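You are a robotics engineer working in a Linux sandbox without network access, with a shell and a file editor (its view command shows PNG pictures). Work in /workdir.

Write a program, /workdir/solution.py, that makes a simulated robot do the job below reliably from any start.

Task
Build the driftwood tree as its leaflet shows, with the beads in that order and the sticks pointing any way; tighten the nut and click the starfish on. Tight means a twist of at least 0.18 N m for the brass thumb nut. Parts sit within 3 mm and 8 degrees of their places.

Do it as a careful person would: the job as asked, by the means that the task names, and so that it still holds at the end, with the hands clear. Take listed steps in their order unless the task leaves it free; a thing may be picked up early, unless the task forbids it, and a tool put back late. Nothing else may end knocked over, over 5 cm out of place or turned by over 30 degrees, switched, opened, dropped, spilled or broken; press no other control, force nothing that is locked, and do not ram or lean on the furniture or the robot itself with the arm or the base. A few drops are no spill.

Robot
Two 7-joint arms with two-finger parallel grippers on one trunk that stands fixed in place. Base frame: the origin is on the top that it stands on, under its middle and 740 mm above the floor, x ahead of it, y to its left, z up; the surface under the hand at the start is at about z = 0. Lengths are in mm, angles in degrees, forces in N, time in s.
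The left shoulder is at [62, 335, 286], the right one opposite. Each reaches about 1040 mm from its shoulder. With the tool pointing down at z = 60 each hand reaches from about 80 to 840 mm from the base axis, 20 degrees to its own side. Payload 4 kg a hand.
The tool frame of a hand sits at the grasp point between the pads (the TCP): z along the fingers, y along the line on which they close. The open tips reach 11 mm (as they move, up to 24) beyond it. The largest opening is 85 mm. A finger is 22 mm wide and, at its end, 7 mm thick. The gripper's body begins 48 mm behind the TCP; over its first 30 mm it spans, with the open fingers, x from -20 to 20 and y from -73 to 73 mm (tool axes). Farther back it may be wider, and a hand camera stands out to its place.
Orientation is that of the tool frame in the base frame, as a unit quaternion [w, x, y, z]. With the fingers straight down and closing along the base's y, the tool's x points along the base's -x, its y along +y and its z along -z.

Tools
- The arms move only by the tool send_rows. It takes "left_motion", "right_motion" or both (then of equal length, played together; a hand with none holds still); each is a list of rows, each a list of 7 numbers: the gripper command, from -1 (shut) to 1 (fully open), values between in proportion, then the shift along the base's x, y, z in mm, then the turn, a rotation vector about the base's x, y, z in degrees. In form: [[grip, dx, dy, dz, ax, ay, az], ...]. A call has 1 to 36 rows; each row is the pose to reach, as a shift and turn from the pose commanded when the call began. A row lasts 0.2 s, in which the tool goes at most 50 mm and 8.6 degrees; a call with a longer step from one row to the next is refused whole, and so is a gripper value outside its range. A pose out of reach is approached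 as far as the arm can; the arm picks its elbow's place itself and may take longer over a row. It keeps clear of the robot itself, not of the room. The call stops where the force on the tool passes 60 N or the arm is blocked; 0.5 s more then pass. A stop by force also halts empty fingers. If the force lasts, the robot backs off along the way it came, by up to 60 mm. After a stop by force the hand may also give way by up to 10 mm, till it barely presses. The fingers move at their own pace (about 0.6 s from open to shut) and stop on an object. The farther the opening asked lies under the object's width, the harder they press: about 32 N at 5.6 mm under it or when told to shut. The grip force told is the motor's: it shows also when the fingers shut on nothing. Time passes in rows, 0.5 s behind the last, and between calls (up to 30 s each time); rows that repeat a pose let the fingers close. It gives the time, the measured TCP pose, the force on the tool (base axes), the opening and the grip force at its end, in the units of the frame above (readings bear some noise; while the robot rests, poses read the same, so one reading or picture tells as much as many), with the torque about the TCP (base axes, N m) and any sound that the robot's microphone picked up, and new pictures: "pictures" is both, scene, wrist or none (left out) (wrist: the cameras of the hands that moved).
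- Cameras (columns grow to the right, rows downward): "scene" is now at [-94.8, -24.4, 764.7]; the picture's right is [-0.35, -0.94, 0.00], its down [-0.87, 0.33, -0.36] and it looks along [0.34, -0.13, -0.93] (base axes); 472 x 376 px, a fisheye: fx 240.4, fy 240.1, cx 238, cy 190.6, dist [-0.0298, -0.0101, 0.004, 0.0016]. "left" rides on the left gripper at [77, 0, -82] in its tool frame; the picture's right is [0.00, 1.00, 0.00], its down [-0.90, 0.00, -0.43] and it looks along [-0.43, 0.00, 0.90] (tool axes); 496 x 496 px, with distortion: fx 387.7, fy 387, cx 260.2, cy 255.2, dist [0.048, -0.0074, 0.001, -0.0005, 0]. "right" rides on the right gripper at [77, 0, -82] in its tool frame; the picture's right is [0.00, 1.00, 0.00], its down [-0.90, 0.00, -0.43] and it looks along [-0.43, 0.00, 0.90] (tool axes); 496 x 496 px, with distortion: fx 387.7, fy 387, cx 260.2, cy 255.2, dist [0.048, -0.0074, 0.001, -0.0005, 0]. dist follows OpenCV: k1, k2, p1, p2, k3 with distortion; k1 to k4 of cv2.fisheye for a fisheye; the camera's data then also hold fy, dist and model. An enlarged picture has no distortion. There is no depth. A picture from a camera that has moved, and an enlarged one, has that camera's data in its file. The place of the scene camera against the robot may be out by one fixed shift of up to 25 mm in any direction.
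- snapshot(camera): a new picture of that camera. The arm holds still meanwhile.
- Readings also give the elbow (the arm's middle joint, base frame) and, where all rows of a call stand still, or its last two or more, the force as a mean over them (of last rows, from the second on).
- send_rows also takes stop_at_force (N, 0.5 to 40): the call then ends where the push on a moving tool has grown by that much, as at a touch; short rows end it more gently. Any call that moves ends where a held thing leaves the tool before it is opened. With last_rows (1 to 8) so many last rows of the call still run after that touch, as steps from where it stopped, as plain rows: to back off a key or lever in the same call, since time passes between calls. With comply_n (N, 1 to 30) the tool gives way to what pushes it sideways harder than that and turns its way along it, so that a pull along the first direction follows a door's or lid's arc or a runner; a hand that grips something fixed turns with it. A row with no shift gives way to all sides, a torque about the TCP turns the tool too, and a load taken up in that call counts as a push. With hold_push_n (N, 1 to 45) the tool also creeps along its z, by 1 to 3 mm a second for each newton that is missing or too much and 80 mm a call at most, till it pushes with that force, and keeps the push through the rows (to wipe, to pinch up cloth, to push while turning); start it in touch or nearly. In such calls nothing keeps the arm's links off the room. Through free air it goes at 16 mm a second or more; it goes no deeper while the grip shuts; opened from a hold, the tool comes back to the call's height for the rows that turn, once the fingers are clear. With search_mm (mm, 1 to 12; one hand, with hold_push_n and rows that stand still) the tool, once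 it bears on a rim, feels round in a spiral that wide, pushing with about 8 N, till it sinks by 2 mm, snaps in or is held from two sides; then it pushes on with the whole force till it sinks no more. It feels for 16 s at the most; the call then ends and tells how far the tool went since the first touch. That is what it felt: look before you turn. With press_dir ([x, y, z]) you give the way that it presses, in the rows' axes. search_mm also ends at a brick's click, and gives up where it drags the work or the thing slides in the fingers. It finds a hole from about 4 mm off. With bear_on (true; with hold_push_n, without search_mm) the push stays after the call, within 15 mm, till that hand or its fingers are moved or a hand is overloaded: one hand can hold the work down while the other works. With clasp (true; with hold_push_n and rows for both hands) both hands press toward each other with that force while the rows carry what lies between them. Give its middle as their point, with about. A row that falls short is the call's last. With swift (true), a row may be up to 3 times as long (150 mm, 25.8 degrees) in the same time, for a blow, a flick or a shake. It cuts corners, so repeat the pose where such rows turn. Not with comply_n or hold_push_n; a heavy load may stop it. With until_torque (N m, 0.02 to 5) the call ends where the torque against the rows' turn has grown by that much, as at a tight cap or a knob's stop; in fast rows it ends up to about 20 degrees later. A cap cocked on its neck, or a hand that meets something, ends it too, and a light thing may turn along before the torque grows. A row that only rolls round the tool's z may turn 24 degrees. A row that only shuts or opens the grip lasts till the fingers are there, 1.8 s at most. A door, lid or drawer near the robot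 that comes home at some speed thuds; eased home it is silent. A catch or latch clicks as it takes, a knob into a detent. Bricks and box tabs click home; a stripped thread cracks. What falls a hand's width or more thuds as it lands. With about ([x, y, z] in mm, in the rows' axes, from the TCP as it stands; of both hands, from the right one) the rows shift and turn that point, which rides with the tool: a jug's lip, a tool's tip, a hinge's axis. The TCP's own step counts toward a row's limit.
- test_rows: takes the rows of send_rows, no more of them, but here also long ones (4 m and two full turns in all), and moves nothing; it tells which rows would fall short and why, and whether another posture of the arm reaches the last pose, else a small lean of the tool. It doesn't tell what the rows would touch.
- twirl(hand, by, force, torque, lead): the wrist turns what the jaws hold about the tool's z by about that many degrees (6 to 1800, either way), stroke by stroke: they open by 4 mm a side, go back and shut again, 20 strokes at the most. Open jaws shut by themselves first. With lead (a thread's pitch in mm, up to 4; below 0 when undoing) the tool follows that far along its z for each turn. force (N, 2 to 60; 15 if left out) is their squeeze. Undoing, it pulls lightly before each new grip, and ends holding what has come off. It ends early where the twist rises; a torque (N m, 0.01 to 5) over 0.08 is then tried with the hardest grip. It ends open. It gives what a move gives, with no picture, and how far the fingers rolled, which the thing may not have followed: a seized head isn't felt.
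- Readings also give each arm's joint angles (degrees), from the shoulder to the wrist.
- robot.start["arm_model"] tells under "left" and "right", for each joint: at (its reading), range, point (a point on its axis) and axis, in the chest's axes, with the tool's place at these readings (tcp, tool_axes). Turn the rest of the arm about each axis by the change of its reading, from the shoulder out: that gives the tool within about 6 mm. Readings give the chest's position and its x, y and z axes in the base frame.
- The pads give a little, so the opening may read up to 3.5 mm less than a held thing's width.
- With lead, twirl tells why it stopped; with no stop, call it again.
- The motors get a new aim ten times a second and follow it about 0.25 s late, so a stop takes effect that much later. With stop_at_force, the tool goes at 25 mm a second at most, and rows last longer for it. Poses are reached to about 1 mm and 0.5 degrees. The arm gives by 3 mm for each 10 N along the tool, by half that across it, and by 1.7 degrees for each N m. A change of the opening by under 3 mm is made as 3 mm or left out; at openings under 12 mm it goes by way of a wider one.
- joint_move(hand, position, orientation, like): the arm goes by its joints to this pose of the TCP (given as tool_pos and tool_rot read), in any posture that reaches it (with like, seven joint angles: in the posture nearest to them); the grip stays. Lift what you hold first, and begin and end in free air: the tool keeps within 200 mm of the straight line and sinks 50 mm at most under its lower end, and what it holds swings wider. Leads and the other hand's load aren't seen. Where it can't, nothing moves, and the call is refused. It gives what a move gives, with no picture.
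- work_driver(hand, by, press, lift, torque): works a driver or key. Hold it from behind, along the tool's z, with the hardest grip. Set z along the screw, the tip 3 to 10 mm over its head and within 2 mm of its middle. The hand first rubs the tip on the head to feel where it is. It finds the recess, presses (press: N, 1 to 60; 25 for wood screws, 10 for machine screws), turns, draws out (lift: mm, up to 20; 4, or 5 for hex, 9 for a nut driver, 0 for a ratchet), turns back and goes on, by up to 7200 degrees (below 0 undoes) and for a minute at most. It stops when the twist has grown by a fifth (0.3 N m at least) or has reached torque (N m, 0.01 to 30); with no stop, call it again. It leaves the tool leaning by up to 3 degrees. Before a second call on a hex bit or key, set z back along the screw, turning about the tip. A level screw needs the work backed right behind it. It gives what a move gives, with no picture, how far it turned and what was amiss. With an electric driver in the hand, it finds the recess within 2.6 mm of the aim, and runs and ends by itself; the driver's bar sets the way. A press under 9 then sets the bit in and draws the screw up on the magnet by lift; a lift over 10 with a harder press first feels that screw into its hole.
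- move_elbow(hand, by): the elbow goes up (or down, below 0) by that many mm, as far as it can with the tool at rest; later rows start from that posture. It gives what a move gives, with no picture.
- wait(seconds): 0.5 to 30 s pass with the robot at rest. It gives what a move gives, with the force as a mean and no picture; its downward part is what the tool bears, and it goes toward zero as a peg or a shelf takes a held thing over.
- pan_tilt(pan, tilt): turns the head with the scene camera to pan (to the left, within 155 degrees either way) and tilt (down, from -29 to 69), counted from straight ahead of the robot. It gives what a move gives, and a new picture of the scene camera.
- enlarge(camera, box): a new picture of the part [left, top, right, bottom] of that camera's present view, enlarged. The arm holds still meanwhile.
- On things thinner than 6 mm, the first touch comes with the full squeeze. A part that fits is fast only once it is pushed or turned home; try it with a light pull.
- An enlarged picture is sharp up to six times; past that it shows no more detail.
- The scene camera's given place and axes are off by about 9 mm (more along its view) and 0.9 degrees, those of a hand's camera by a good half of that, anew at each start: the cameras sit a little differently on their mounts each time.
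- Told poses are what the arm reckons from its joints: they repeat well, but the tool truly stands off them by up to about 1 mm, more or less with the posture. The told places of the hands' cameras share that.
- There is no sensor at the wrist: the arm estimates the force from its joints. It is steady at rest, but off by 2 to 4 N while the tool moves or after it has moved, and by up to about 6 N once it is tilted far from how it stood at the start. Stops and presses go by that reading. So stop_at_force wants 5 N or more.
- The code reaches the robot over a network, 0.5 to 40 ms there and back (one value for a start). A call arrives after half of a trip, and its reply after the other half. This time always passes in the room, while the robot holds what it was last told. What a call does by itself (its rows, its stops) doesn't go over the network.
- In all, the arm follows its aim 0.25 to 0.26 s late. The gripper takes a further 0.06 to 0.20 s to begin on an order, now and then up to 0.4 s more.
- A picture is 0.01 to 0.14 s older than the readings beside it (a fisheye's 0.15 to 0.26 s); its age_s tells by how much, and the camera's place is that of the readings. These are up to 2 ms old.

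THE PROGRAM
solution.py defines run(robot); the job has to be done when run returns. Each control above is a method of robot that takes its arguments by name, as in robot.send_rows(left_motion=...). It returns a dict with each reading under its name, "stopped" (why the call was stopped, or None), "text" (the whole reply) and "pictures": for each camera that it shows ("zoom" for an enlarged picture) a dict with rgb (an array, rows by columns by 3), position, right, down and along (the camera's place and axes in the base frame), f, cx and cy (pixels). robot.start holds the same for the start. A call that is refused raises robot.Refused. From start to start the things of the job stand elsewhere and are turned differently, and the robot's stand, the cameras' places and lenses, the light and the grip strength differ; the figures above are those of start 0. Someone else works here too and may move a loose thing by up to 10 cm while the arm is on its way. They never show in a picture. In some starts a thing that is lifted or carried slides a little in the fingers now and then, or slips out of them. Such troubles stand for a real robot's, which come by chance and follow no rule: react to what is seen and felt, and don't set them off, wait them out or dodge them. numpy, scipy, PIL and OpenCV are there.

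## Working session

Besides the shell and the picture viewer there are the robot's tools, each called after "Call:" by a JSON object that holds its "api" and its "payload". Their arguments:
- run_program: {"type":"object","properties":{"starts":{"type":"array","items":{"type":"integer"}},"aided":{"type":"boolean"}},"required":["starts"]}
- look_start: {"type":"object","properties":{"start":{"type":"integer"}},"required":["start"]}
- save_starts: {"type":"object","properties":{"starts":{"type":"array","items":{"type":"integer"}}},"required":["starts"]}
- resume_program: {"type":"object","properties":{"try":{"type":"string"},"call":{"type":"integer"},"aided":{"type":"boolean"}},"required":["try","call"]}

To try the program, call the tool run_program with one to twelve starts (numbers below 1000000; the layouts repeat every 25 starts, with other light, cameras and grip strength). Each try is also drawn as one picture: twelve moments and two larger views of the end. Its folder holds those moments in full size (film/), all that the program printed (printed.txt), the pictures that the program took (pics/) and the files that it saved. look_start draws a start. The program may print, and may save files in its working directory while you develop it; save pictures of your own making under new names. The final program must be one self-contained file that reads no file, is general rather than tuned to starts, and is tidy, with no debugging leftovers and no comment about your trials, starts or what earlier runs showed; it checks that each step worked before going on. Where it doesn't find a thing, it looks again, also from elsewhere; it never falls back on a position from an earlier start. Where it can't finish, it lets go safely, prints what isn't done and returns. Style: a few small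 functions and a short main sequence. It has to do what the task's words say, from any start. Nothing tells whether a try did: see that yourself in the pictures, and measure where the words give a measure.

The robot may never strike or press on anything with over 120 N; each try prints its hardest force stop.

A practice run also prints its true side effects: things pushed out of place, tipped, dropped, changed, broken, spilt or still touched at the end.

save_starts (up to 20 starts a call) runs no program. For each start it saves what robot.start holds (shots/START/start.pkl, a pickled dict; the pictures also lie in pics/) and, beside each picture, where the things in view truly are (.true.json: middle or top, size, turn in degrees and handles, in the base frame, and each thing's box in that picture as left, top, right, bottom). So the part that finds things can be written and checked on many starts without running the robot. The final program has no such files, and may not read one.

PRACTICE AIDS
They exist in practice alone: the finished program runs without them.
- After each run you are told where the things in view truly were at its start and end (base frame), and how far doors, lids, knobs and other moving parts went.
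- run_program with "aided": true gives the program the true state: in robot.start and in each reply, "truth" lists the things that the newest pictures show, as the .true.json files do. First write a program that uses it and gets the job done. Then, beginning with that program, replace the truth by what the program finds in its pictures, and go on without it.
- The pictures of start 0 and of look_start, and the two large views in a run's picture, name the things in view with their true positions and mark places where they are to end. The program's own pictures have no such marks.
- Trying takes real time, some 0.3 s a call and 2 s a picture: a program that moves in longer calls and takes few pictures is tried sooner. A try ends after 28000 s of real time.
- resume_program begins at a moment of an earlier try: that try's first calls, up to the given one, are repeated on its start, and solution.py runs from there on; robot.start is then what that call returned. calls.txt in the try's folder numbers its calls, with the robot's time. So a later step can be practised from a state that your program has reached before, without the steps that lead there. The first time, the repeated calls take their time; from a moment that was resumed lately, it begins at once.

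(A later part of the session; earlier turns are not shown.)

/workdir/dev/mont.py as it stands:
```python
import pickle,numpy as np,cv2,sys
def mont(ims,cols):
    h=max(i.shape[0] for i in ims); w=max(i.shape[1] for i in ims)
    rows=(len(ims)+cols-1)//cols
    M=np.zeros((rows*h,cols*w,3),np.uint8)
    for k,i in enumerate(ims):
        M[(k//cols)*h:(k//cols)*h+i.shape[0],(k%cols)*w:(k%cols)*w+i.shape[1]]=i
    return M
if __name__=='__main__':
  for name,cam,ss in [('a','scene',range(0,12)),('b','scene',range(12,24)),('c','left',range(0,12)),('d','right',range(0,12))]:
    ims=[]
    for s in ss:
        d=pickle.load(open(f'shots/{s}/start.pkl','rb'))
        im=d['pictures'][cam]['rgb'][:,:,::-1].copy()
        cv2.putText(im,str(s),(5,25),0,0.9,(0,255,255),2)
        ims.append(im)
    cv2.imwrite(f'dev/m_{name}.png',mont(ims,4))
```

View /workdir/dev/m_a.png

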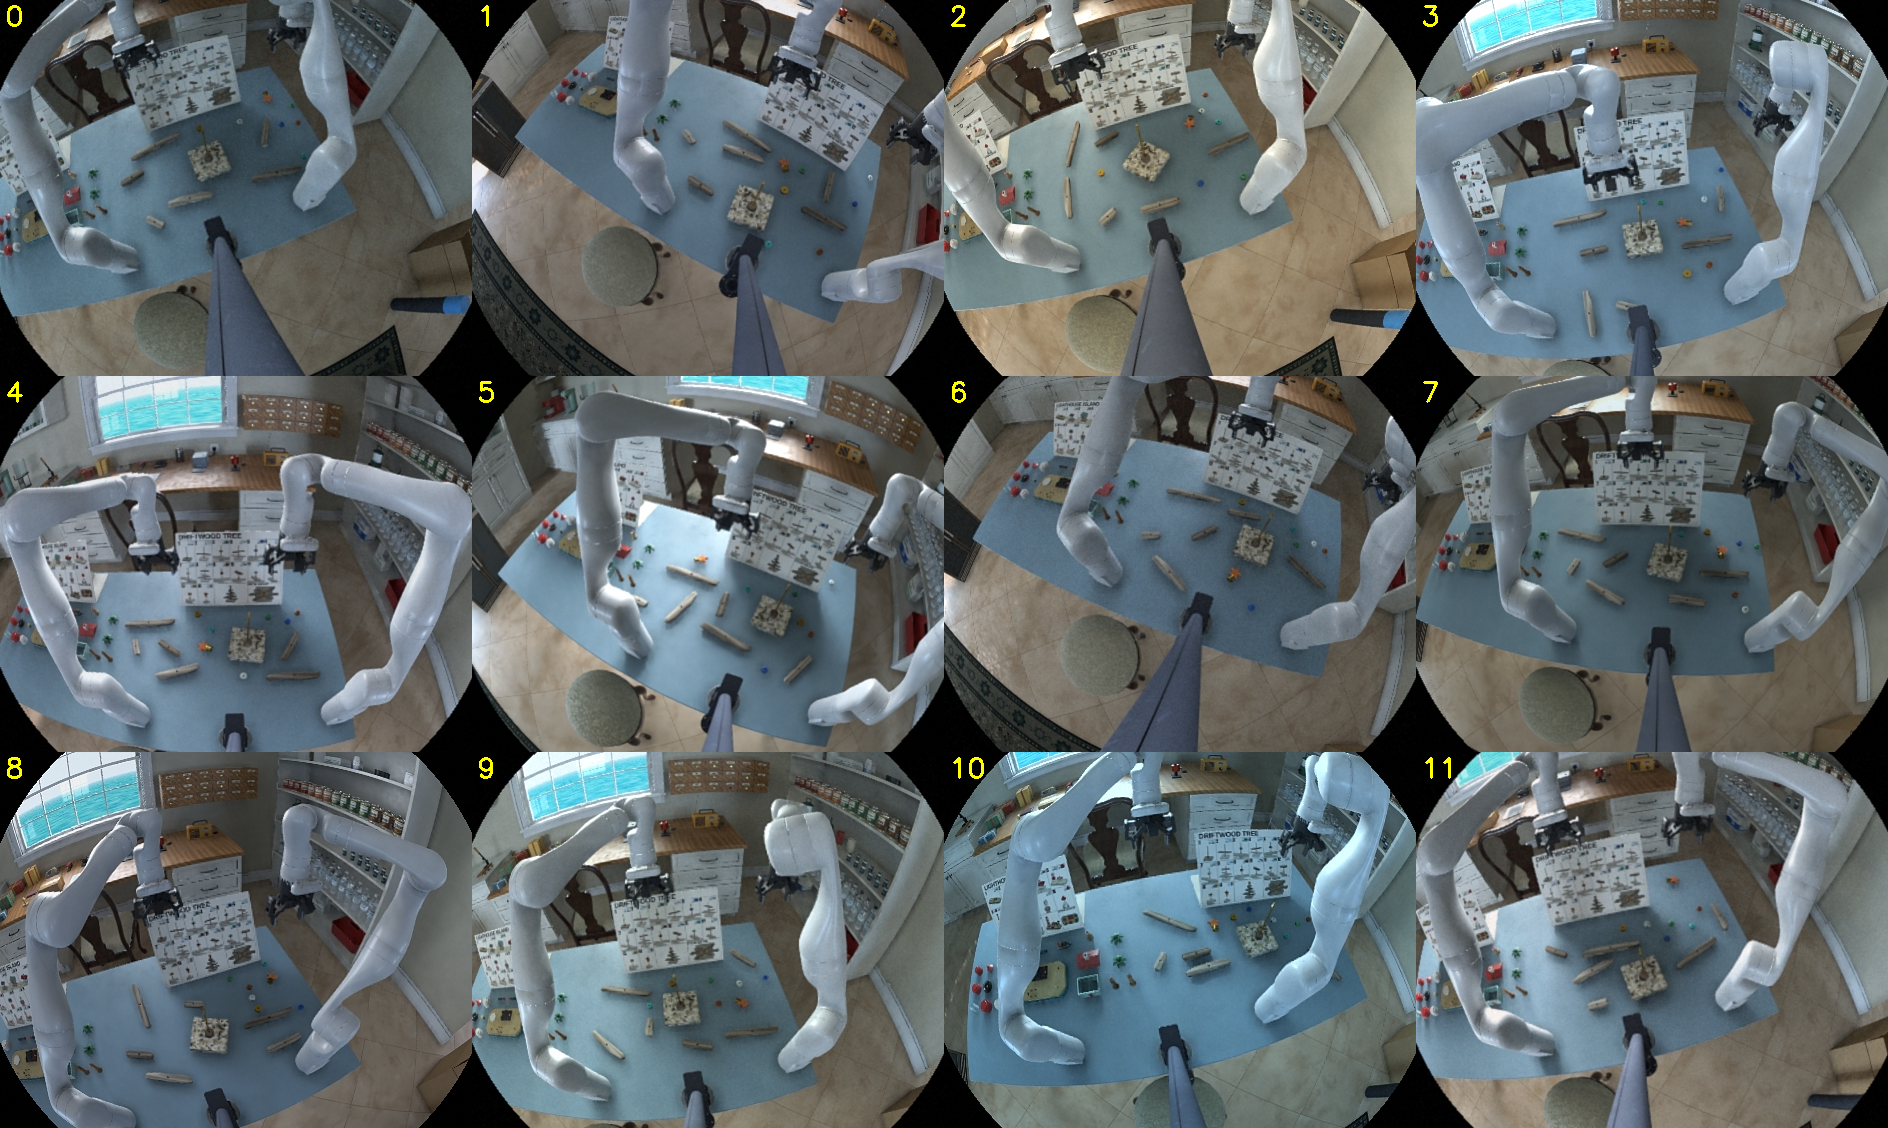

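View /workdir/dev/m_c.png

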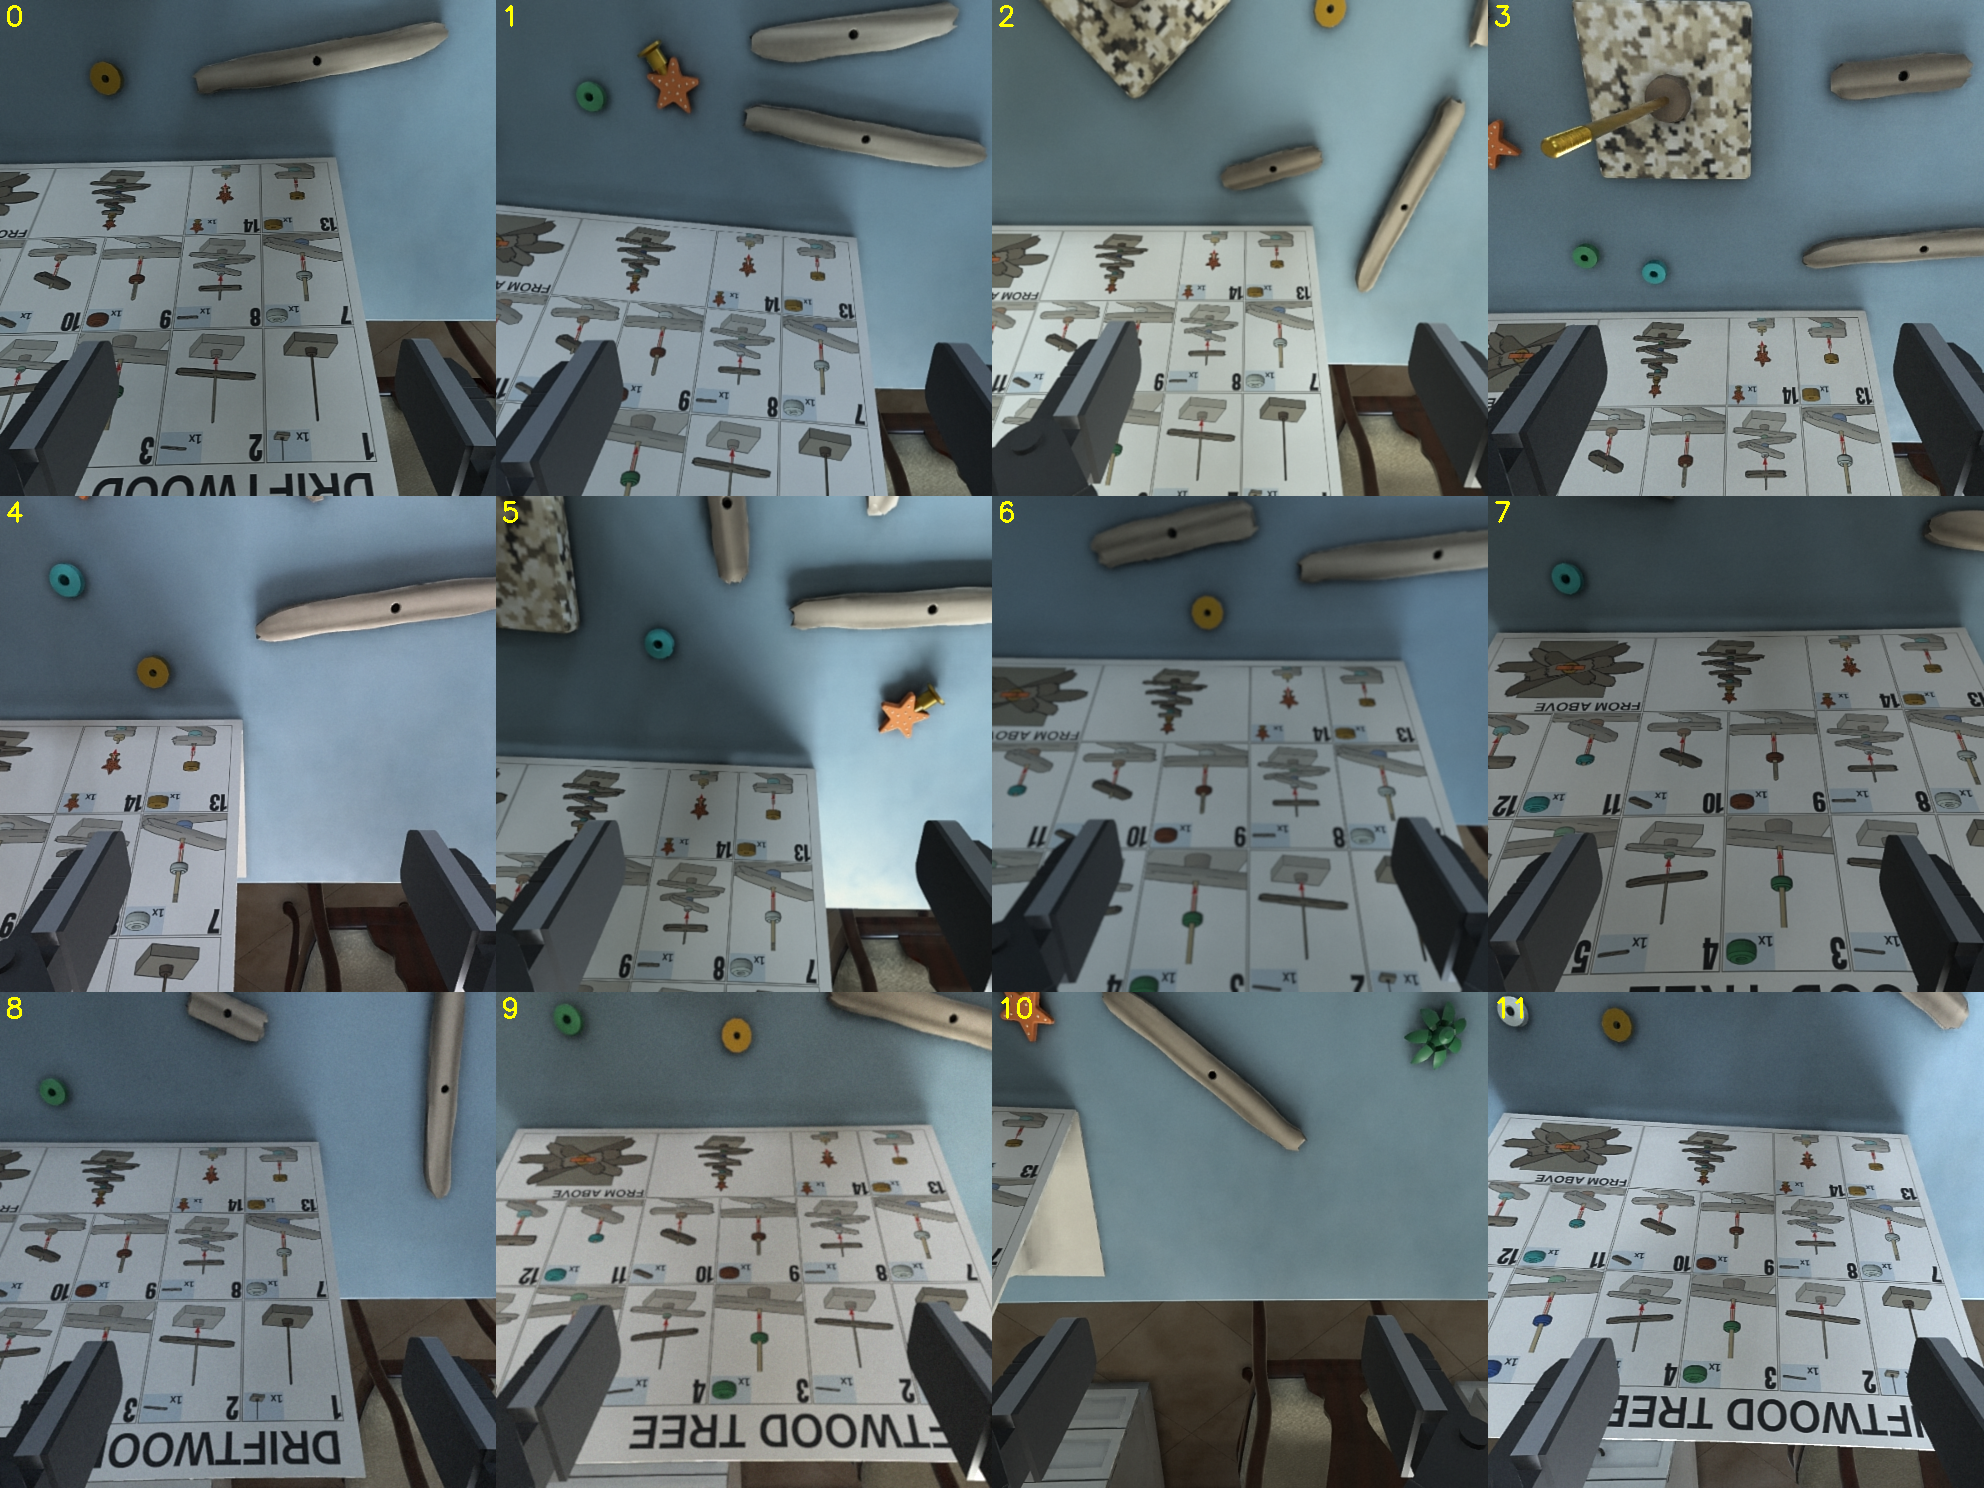

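View /workdir/dev/m_d.png

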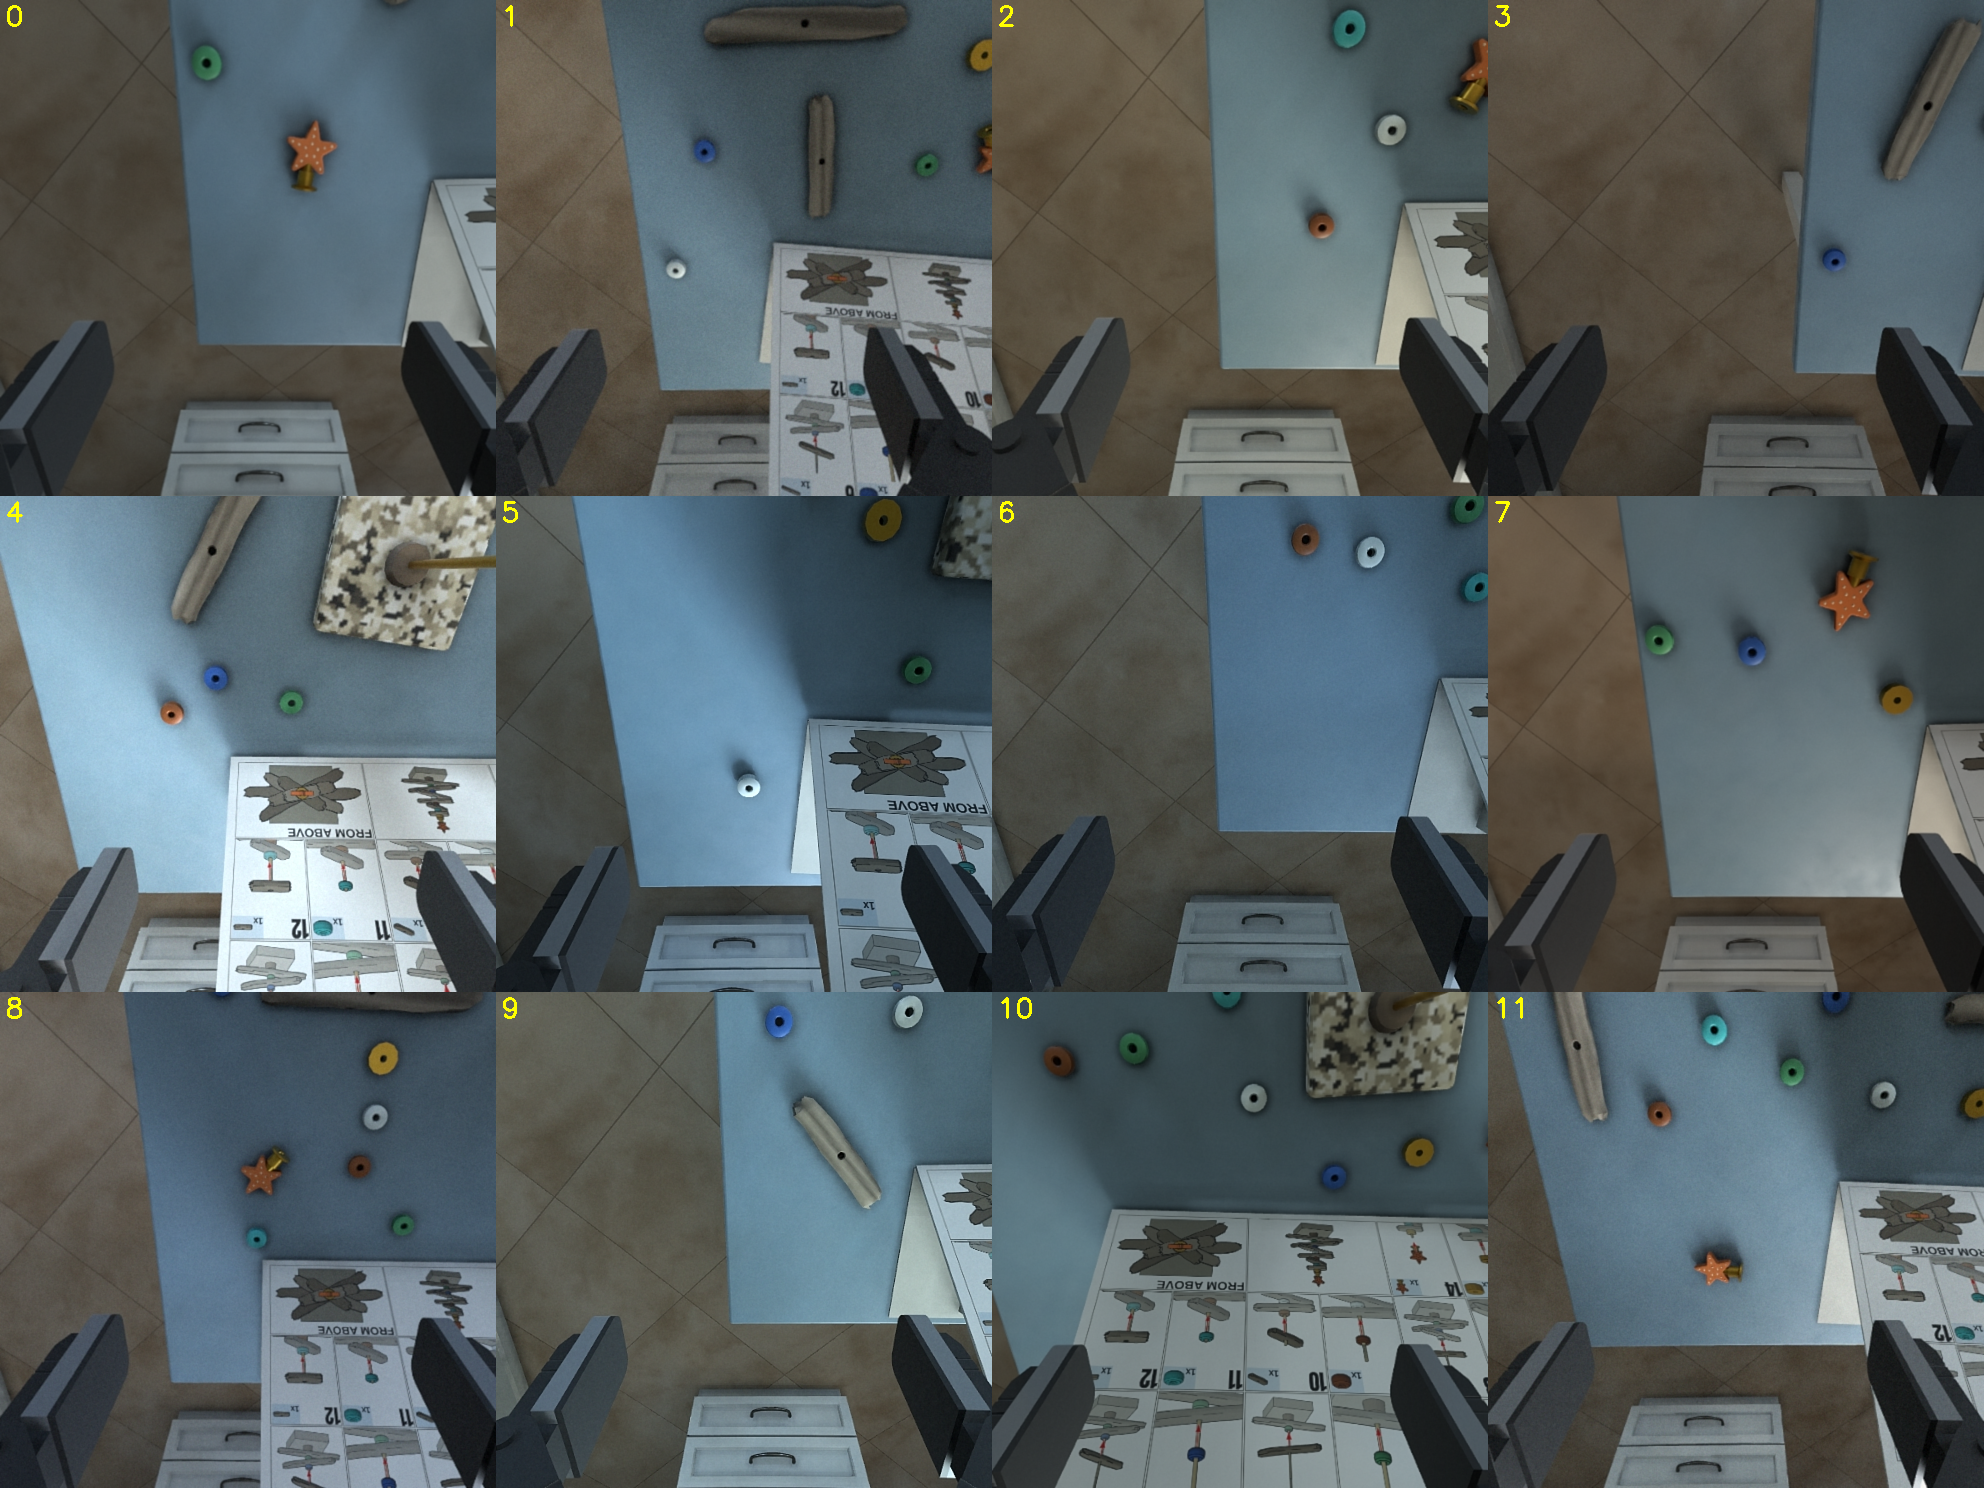

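```bash
cd /workdir; cat > dev/base.py <<'E'
import numpy as np, cv2, pickle
from scipy.spatial.transform import Rotation as Rot
DOWN=np.diag([-1.,1.,-1.])
def rz(a): return Rot.from_euler('z',a,degrees=True).as_matrix()
def ry(a): return Rot.from_euler('y',a,degrees=True).as_matrix()
def ori(yaw,tilt=0):
    # yaw: direction in which the camera looks; tilt>0: camera goes above
    return rz(yaw)@ry(-tilt)@DOWN
class B:
    def __init__(s,robot):
        s.r=robot; s.last=robot.start; s.g={h:min(1,robot.start[h+'_gripper_width']/42.5-1) for h in('left','right')}; s.n=0; s.log=[]
    def pose(s,h):
        q=s.last[h+'_tool_rot']
        return np.array(s.last[h+'_tool_pos']),Rot.from_quat([q[1],q[2],q[3],q[0]]).as_matrix()
    def move(s,h,p,R=None,g=None,step=40,turn=8,**k):
        p0,R0=s.pose(h)
        if R is None: R=R0
        if g is not None: s.g[h]=g
        d=np.array(p,float)-p0; w=Rot.from_matrix(R@R0.T).as_rotvec(degrees=True)
        n=int(max(1,np.ceil(np.linalg.norm(d)/step),np.ceil(np.linalg.norm(w)/turn)))
        done=0
        while done<n:
            m=min(36,n-done)
            rows=[[float(s.g[h]),*map(float,d*(i+1)/n),*map(float,w*(i+1)/n)] for i in range(m)]
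            s.last=s.r.send_rows(**{h+'_motion':rows},**k); done+=m
            if s.last['stopped']: print('STOPPED',s.last['stopped']); break
        return s.last
    def grip(s,h,g):
        s.g[h]=g
        s.last=s.r.send_rows(**{h+'_motion':[[float(g),0,0,0,0,0,0]]}); return s.last
    def say(s,h,tag=''):
        l=s.last; print(tag,l['time'],l[h+'_tool_pos'],l[h+'_tool_rot'],'F',l[h+'_wrist_force'],'T',l[h+'_ft_torque'],'w',l[h+'_gripper_width'],l[h+'_grasp_force'],l[h+'_joint angles'],l['stopped'])
    def snap(s,c,tag=''):
        r=s.r.snapshot(camera=c); s.log.append((tag,r)); return r
    def zoom(s,c,box,tag=''):
        r=s.r.enlarge(camera=c,box=box); s.log.append((tag,r)); return r
    def save(s):
        pickle.dump(s.log,open('log.pkl','wb'))
E
cat > dev/e1.py <<'E'
def run(robot):
    b=B(robot)
    r=b.zoom('scene',[115,30,245,135],'leaf'); print(r['text']); print({k:v for k,v in r['pictures']['zoom'].items() if k!='rgb'}, r['pictures']['zoom']['rgb'].shape)
    b.move('left',[400,100,380]); b.say('left')
    b.move('left',[380,-60,380],ori(0,25)); b.say('left'); print(b.last['text'])
    r=b.snap('left'); print(r.keys())
    b.zoom('left',[0,0,496,330])
    # rod from the side
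    b.move('left',[250,-57,330],ori(0,0)); b.say('left')
    b.move('left',[306,-57,262],ori(0,0)); b.say('left')
    b.snap('left'); b.zoom('left',[200,180,320,340])
    b.move('left',[306,-57,330],ori(0,0))
    b.move('left',[230,-57,330],ori(0,55))
    b.move('left',[200,-57,130],ori(0,55)); b.say('left')
    b.snap('left'); b.zoom('left',[200,0,320,160])
    b.move('left',[230,-57,350],ori(0,55))
    b.move('left',[330,150,350],ori(0,0))
    # starfish
    b.move('right',[521,-385,60]); b.say('right')
    b.snap('right'); b.zoom('right',[160,160,360,360])
    b.move('right',[521,-385,250])
    b.move('right',[436,-225,250])
    b.move('right',[436,-225,40])
    b.snap('right'); b.zoom('right',[200,260,320,380])
    b.move('right',[436,-225,350])
    b.move('right',[330,-150,350],ori(90,60)); b.say('right')
    b.snap('right'); b.snap('scene')
    b.save()
E
cat dev/base.py dev/e1.py > solution.py
```

```text
(no output)
```

Call:
{"api": "run_program", "payload": {"starts": [0], "aided": true}}

```text
start 0: the program ran to its end; ended at 28 s after 28 calls; force stops 0; side effects: none; picture: runs/004_start0/film.png
truly, at the start (base frame, mm): stone foot middle [306.0, -57.0, 114.0], turned -87.0 degrees; longest driftwood stick middle [452.0, 123.0, 8.0], turned -81.0 degrees; green sea glass bead middle [451.0, -472.0, 6.0], turned -167.0 degrees; long driftwood stick middle [175.0, -268.0, 8.0], turned 85.0 degrees; longish driftwood stick middle [190.0, 49.0, 8.0], turned -97.0 degrees; white sea glass bead middle [436.0, -225.0, 6.0], turned 9.0 degrees; shortish driftwood stick middle [352.0, -302.0, 8.0], turned 152.0 degrees; short driftwood stick middle [350.0, 241.0, 8.0], turned -74.0 degrees; shortest driftwood stick middle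 [152.0, 192.0, 8.0], turned 46.0 degrees; brass thumb nut middle [465.0, -66.0, 6.0], turned 88.0 degrees; starfish topper middle [521.0, -385.0, 8.0], turned -97.0 degrees; driftwood tree leaflet middle [637.0, -60.0, 133.0], turned -89.0 degrees
truly, at the end (base frame, mm): stone foot middle [306.0, -57.0, 114.0], turned -87.0 degrees; longest driftwood stick middle [452.0, 123.0, 8.0], turned -81.0 degrees; long driftwood stick middle [175.0, -268.0, 8.0], turned 85.0 degrees; longish driftwood stick middle [190.0, 49.0, 8.0], turned -97.0 degrees; white sea glass bead middle [436.0, -225.0, 6.0], turned 9.0 degrees; shortish driftwood stick middle [352.0, -302.0, 8.0], turned 152.0 degrees; short driftwood stick middle [350.0, 241.0, 8.0], turned -74.0 degrees; shortest driftwood stick middle [152.0, 192.0, 8.0], turned 46.0 degrees; brass thumb nut middle [465.0, -66.0, 6.0], turned 88.0 degrees; starfish topper middle [521.0, -385.0, 8.0], turned -97.0 degrees; palm trunk middle [260.0, 385.0, 37.0], turned -90.0 degrees; driftwood tree leaflet middle [637.0, -60.0, 133.0], turned -89.0 degrees; palm crown middle [350.0, 419.0, 15.0], turned -90.0 degrees; palm trunk middle [260.0, 445.0, 37.0], turned -90.0 degrees; palm crown middle [445.0, 419.0, 15.0], turned -90.0 degrees
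2.63 times; it has an f, cx and cy of its own
{'position': array([-94.8, -24.4, 764.7]), 'right': array([-0.3506, -0.9365,  0.    ]), 'down': array([-0.8729,  0.3267, -0.3624]), 'along': array([ 0.3394, -0.127 , -0.932 ]), 'f': 631.7, 'cx': 449.6, 'cy': 604.4, 'age_s': 0.246} (472, 472, 3)
 1.5 [399.9, 100.7, 380.0] [0.001, -0.001, 1.0, 0.0] F [-1.4, -0.5, -2.8] T [0.05, -0.36, 0.06] w 85.1 0.0 [12.6, 15.3, -29.3, 77.2, 7.5, 89.2, 138.8] None
 3.8 [380.7, -59.6, 379.9] [0.215, 0.002, 0.977, 0.001] F [-0.7, 1.7, 0.1] T [-0.16, 0.14, -0.07] w 85.1 0.1 [42.4, 19.5, -31.2, 77.5, 34.1, 79.1, 104.0] None
time: 3.8
left_tool_pos: [380.7, -59.6, 379.9]
left_tool_rot: [0.215, 0.002, 0.977, 0.001]
left_wrist_force: [-0.7, 1.7, 0.1]
left_ft_torque: [-0.16, 0.14, -0.07]
left_gripper_width: 85.1
left_grasp_force: 0.1
left_joint angles: [42.4, 19.5, -31.2, 77.5, 34.1, 79.1, 104.0]
left_elbow: [165.9, 241.9, 684.2]
right_tool_pos: [524.8, -430.4, 274.6]
right_tool_rot: [0.0, 0.0, 1.0, -0.001]
right_wrist_force: [0.0, 0.1, -0.1]
right_ft_torque: [-0.04, 0.01, -0.01]
right_gripper_width: 85.1
right_grasp_force: 0.0
right_joint angles: [21.5, 31.1, 56.2, 82.9, -25.8, 79.6, -144.6]
right_elbow: [269.1, -255.8, 642.9]
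left joints allow a turn about the tool's z of: [80.0, -290.0]
chest position: [-0.1, 0.1, 285.7]
chest axes: [[1.0, 0.0, 0.0], [0.0, 1.0, 0.0], [0.0, 0.0, 1.0]]
head pan, tilt: [-20.5, 68.8]
dict_keys(['stopped', 'text', 'taken', 'truth', 'pictures'])
 5.9 [249.3, -57.9, 329.4] [0.0, -0.003, 1.0, 0.0] F [-1.5, -1.3, 0.3] T [0.15, -0.23, 0.02] w 85.1 0.1 [38.3, 20.6, -37.2, 81.4, 12.4, 82.0, 104.3] None
 7.8 [305.7, -57.1, 262.3] [0.0, 0.002, 1.0, 0.001] F [-0.3, -0.9, -2.4] T [0.02, 0.03, 0.07] w 85.1 0.0 [34.5, 26.7, -35.3, 85.5, 15.8, 72.8, 108.6] None
 12.5 [218.0, -57.3, 246.5] [0.462, -0.002, 0.887, 0.0] F [-1.4, 0.5, 1.0] T [-0.02, -0.11, -0.07] w 85.1 0.1 [81.8, 31.2, -31.0, 110.7, 64.5, 85.5, 34.4] None
 17.6 [520.9, -385.3, 59.8] [0.0, 0.001, 1.0, -0.001] F [-1.4, 0.4, 0.5] T [0.05, -0.2, 0.09] w 85.1 0.1 [21.4, 45.7, 44.9, 102.8, -41.5, 49.5, -136.7] None
 28.1 [328.9, -149.1, 349.7] [-0.353, 0.614, -0.613, -0.351] F [0.9, -1.7, 0.0] T [-0.01, 0.19, 0.3] w 85.1 0.1 [119.8, -5.8, 138.9, 125.2, -51.9, 82.2, -48.3] None
```

```bash
cd /workdir; ls runs/004_start0 runs/004_start0/pics; cat runs/004_start0/calls.txt | cut -c1-200; python3 - <<'E'
import cv2,glob,sys
sys.path.insert(0,'dev')
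from mont import mont
f=sorted(glob.glob('runs/004_start0/pics/*.png'))[3:]
print(f)
cv2.imwrite('dev/m.png',mont([cv2.imread(x) for x in f],4))
E
```

```text
runs/004_start0:
calls.txt
film
film.png
log.pkl
pics
printed.txt
solution.py

runs/004_start0/pics:
000_left.json
000_left.png
000_right.json
000_right.png
000_scene.json
000_scene.png
001_zoom.json
001_zoom.png
004_left.json
004_left.png
005_zoom.json
005_zoom.png
009_left.json
009_left.png
010_zoom.json
010_zoom.png
015_left.json
015_left.png
016_zoom.json
016_zoom.png
021_right.json
021_right.png
022_zoom.json
022_zoom.png
026_right.json
026_right.png
027_zoom.json
027_zoom.png
031_right.json
031_right.png
032_scene.json
032_scene.png
1 0.0 s enlarge
2 1.5 s send_rows
3 3.8 s send_rows
4 3.8 s snapshot
5 3.8 s enlarge
6 5.9 s send_rows
7 7.8 s send_rows
8 7.8 s snapshot
9 7.8 s enlarge
10 9.4 s send_rows
11 11.4 s send_rows
12 12.5 s send_rows
13 12.5 s snapshot
14 12.5 s enlarge
15 13.6 s send_rows
16 15.9 s send_rows
17 17.6 s send_rows
18 17.7 s snapshot
19 17.7 s enlarge
20 19.2 s send_rows
21 20.7 s send_rows
22 22.6 s send_rows
23 22.6 s snapshot
24 22.6 s enlarge
25 24.7 s send_rows
26 28.1 s send_rows
27 28.1 s snapshot
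28 28.1 s snapshot
['runs/004_start0/pics/001_zoom.png', 'runs/004_start0/pics/004_left.png', 'runs/004_start0/pics/005_zoom.png', 'runs/004_start0/pics/009_left.png', 'runs/004_start0/pics/010_zoom.png', 'runs/004_start0/pics/015_left.png', 'runs/004_start0/pics/016_zoom.png', 'runs/004_start0/pics/021_right.png', 'runs/004_start0/pics/022_zoom.png', 'runs/004_start0/pics/026_right.png', 'runs/004_start0/pics/027_zoom.png', 'runs/004_start0/pics/031_right.png', 'runs/004_start0/pics/032_scene.png']
```

View /workdir/dev/m.png

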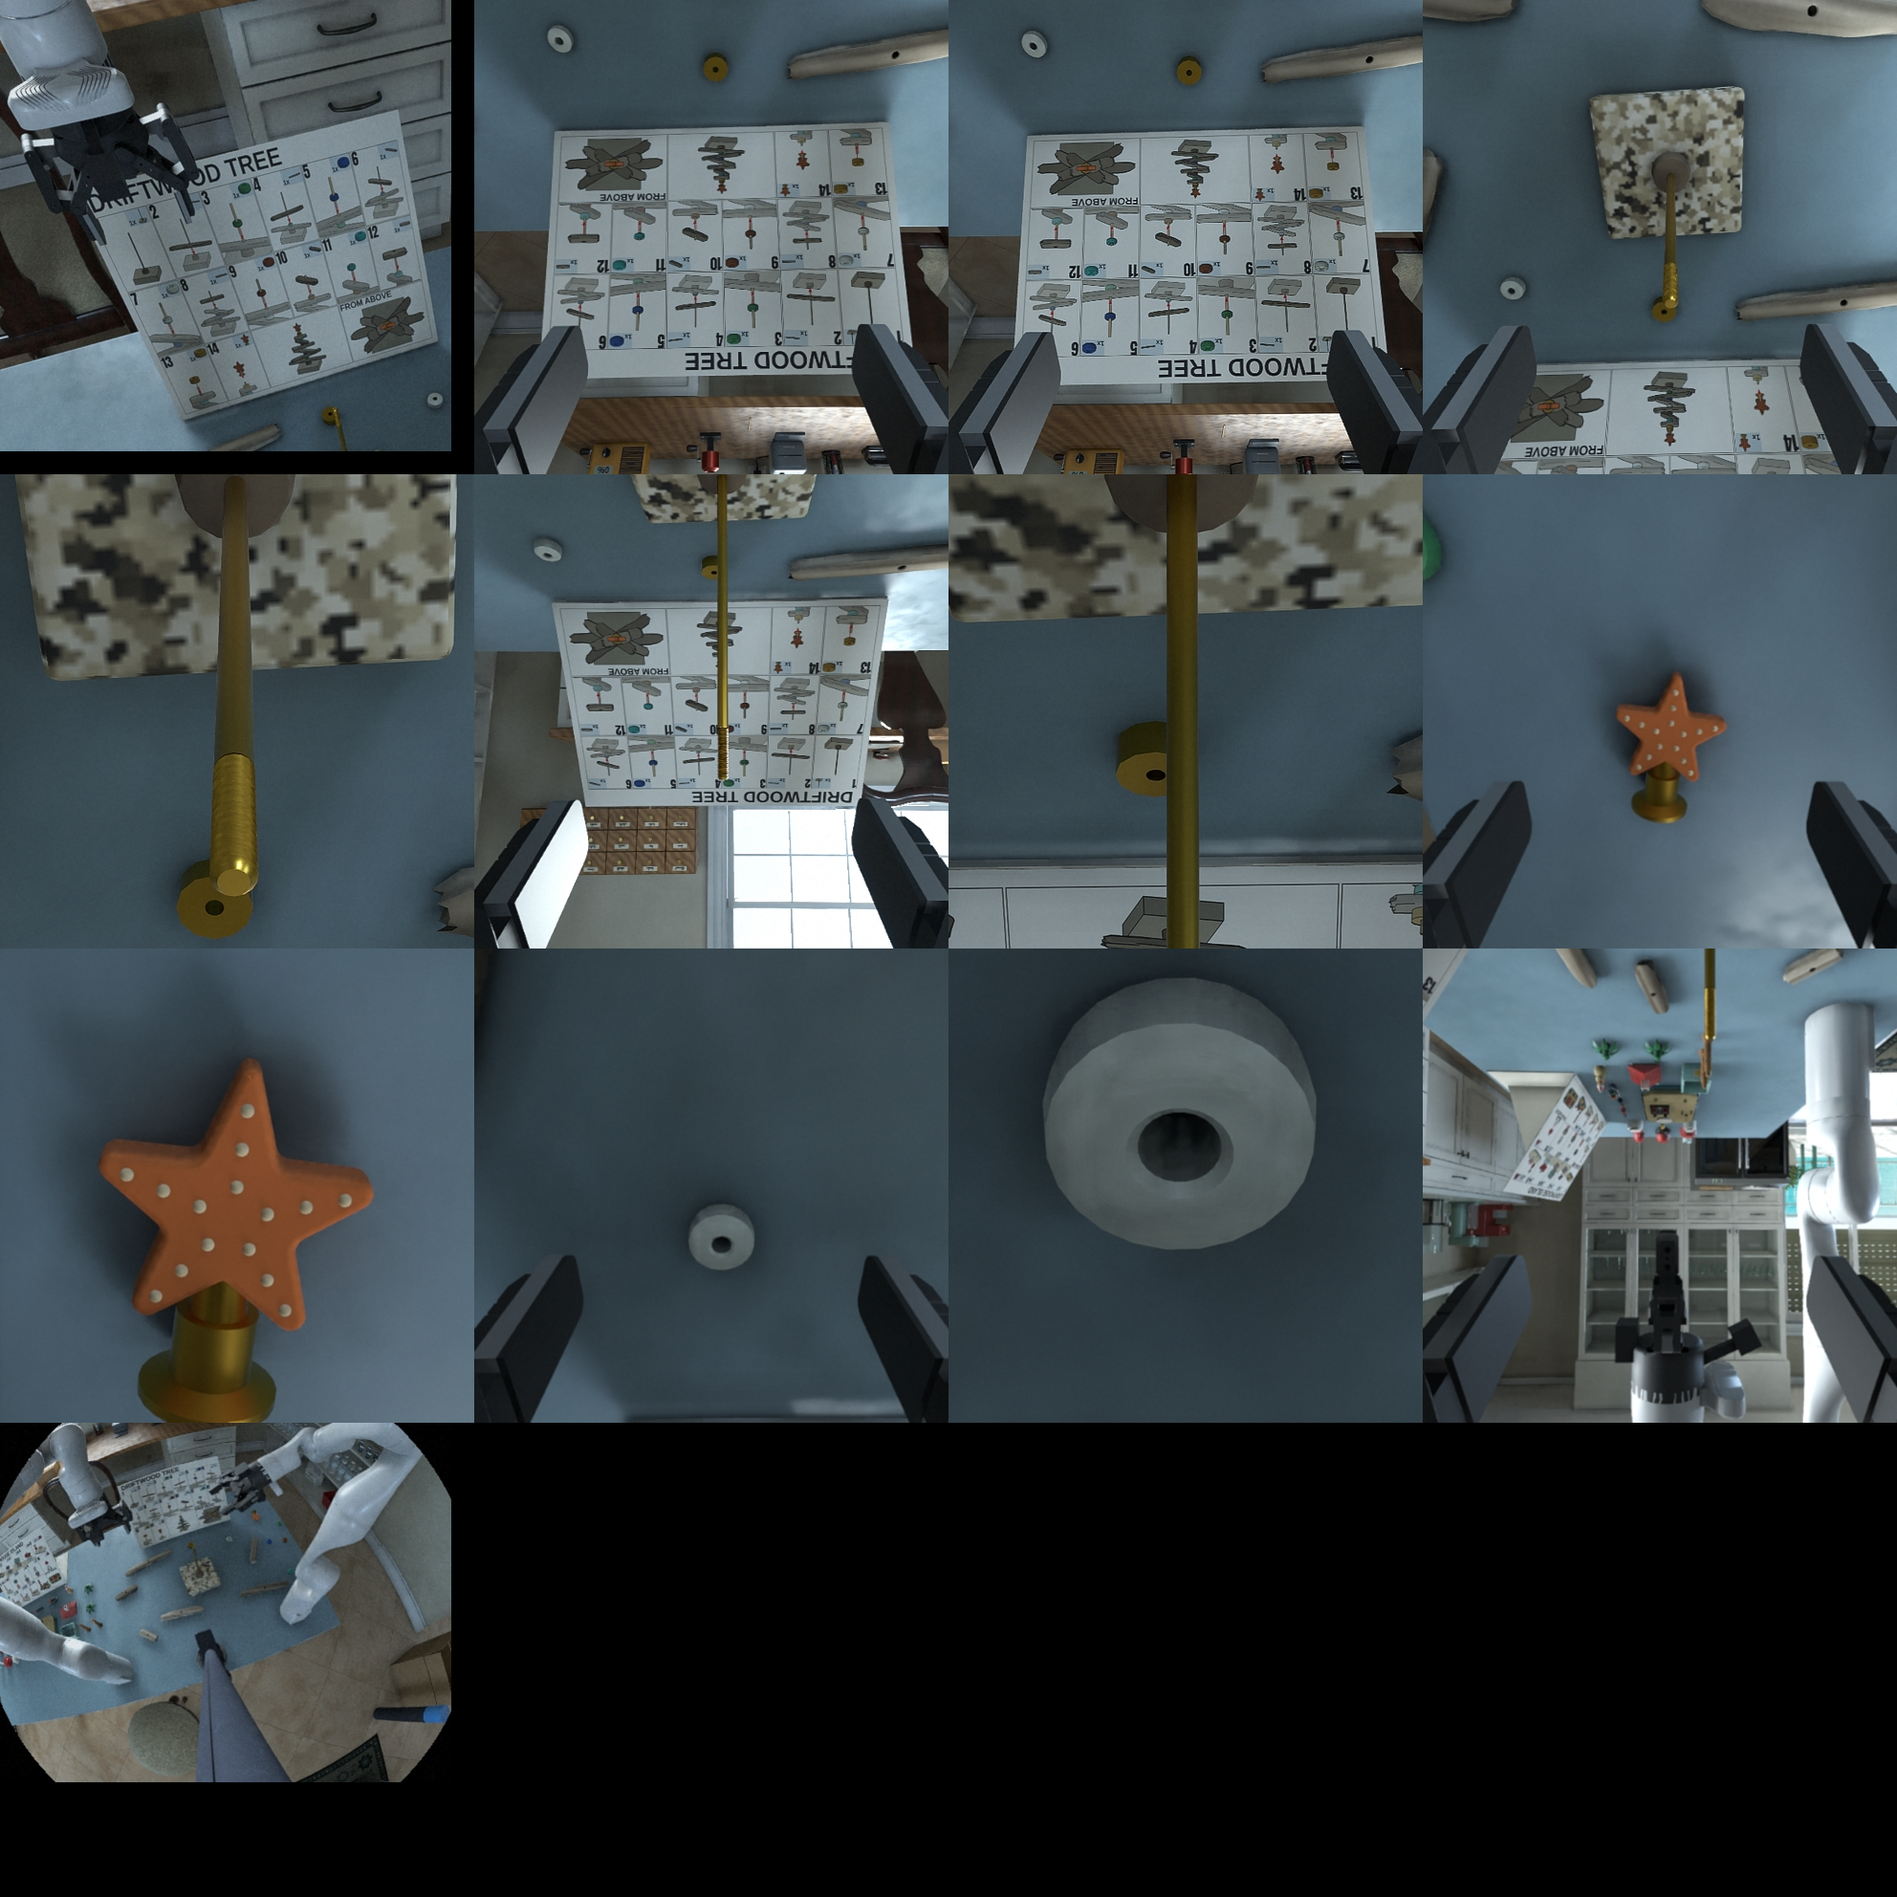

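```bash
cd /workdir; cat > dev/e2.py <<'E'
def run(robot):
    b=B(robot)
    b.move('left',[400,150,380])
    b.move('left',[400,60,300],ori(0,0))
    b.move('right',[400,-430,380]);b.say('right')
    b.move('right',[400,-260,330],ori(90,64.5)); b.say('right')
    b.grip('left',-0.45); b.say('left')
    b.snap('right','grip_side'); b.zoom('right',[130,130,390,390],'grip_side_z'); b.log.append(('st',b.last))
    b.move('left',[400,60,300],ori(-90,0)); b.say('left')
    b.snap('right','grip_back'); b.zoom('right',[130,130,390,390],'grip_back_z'); b.log.append(('st',b.last))
    b.grip('left',1)
    b.snap('right','grip_back'); b.zoom('right',[130,130,390,390],'grip_back_z'); b.log.append(('st',b.last))
    b.move('left',[400,200,400],ori(0,0)); b.say('left')
    b.move('right',[400,-300,380],ori(0,0)); b.say('right')
    b.move('right',[430,-60,300],ori(0,35)); b.say('right')
    b.snap('right'); b.zoom('right',[0,100,250,350]); b.zoom('right',[250,100,496,350]);
    b.move('right',[430,-300,380],ori(0,0)); b.say('right')
    b.move('right',[306,-200,150],ori(90,55)); b.say('right')
    b.snap('right','rod_side'); b.zoom('right',[200,250,320,370],'rod_top'); b.zoom('right',[180,0,340,160],'foot')
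    b.move('right',[400,-400,250],ori(0,0)); b.say('right')
    b.move('right',[515,-430,70],ori(83,45)); b.say('right')
    b.snap('right','star'); b.zoom('right',[180,100,340,260],'star')
    b.move('right',[515,-400,200],ori(0,0)); b.say('right')
    b.move('right',[515,-385,40],ori(-7,-25.5)); b.say('right')
    b.snap('right','star'); b.zoom('right',[160,220,360,420],'star')
    b.save()
E
cat dev/base.py dev/e2.py > solution.py
```

```text
(no output)
```

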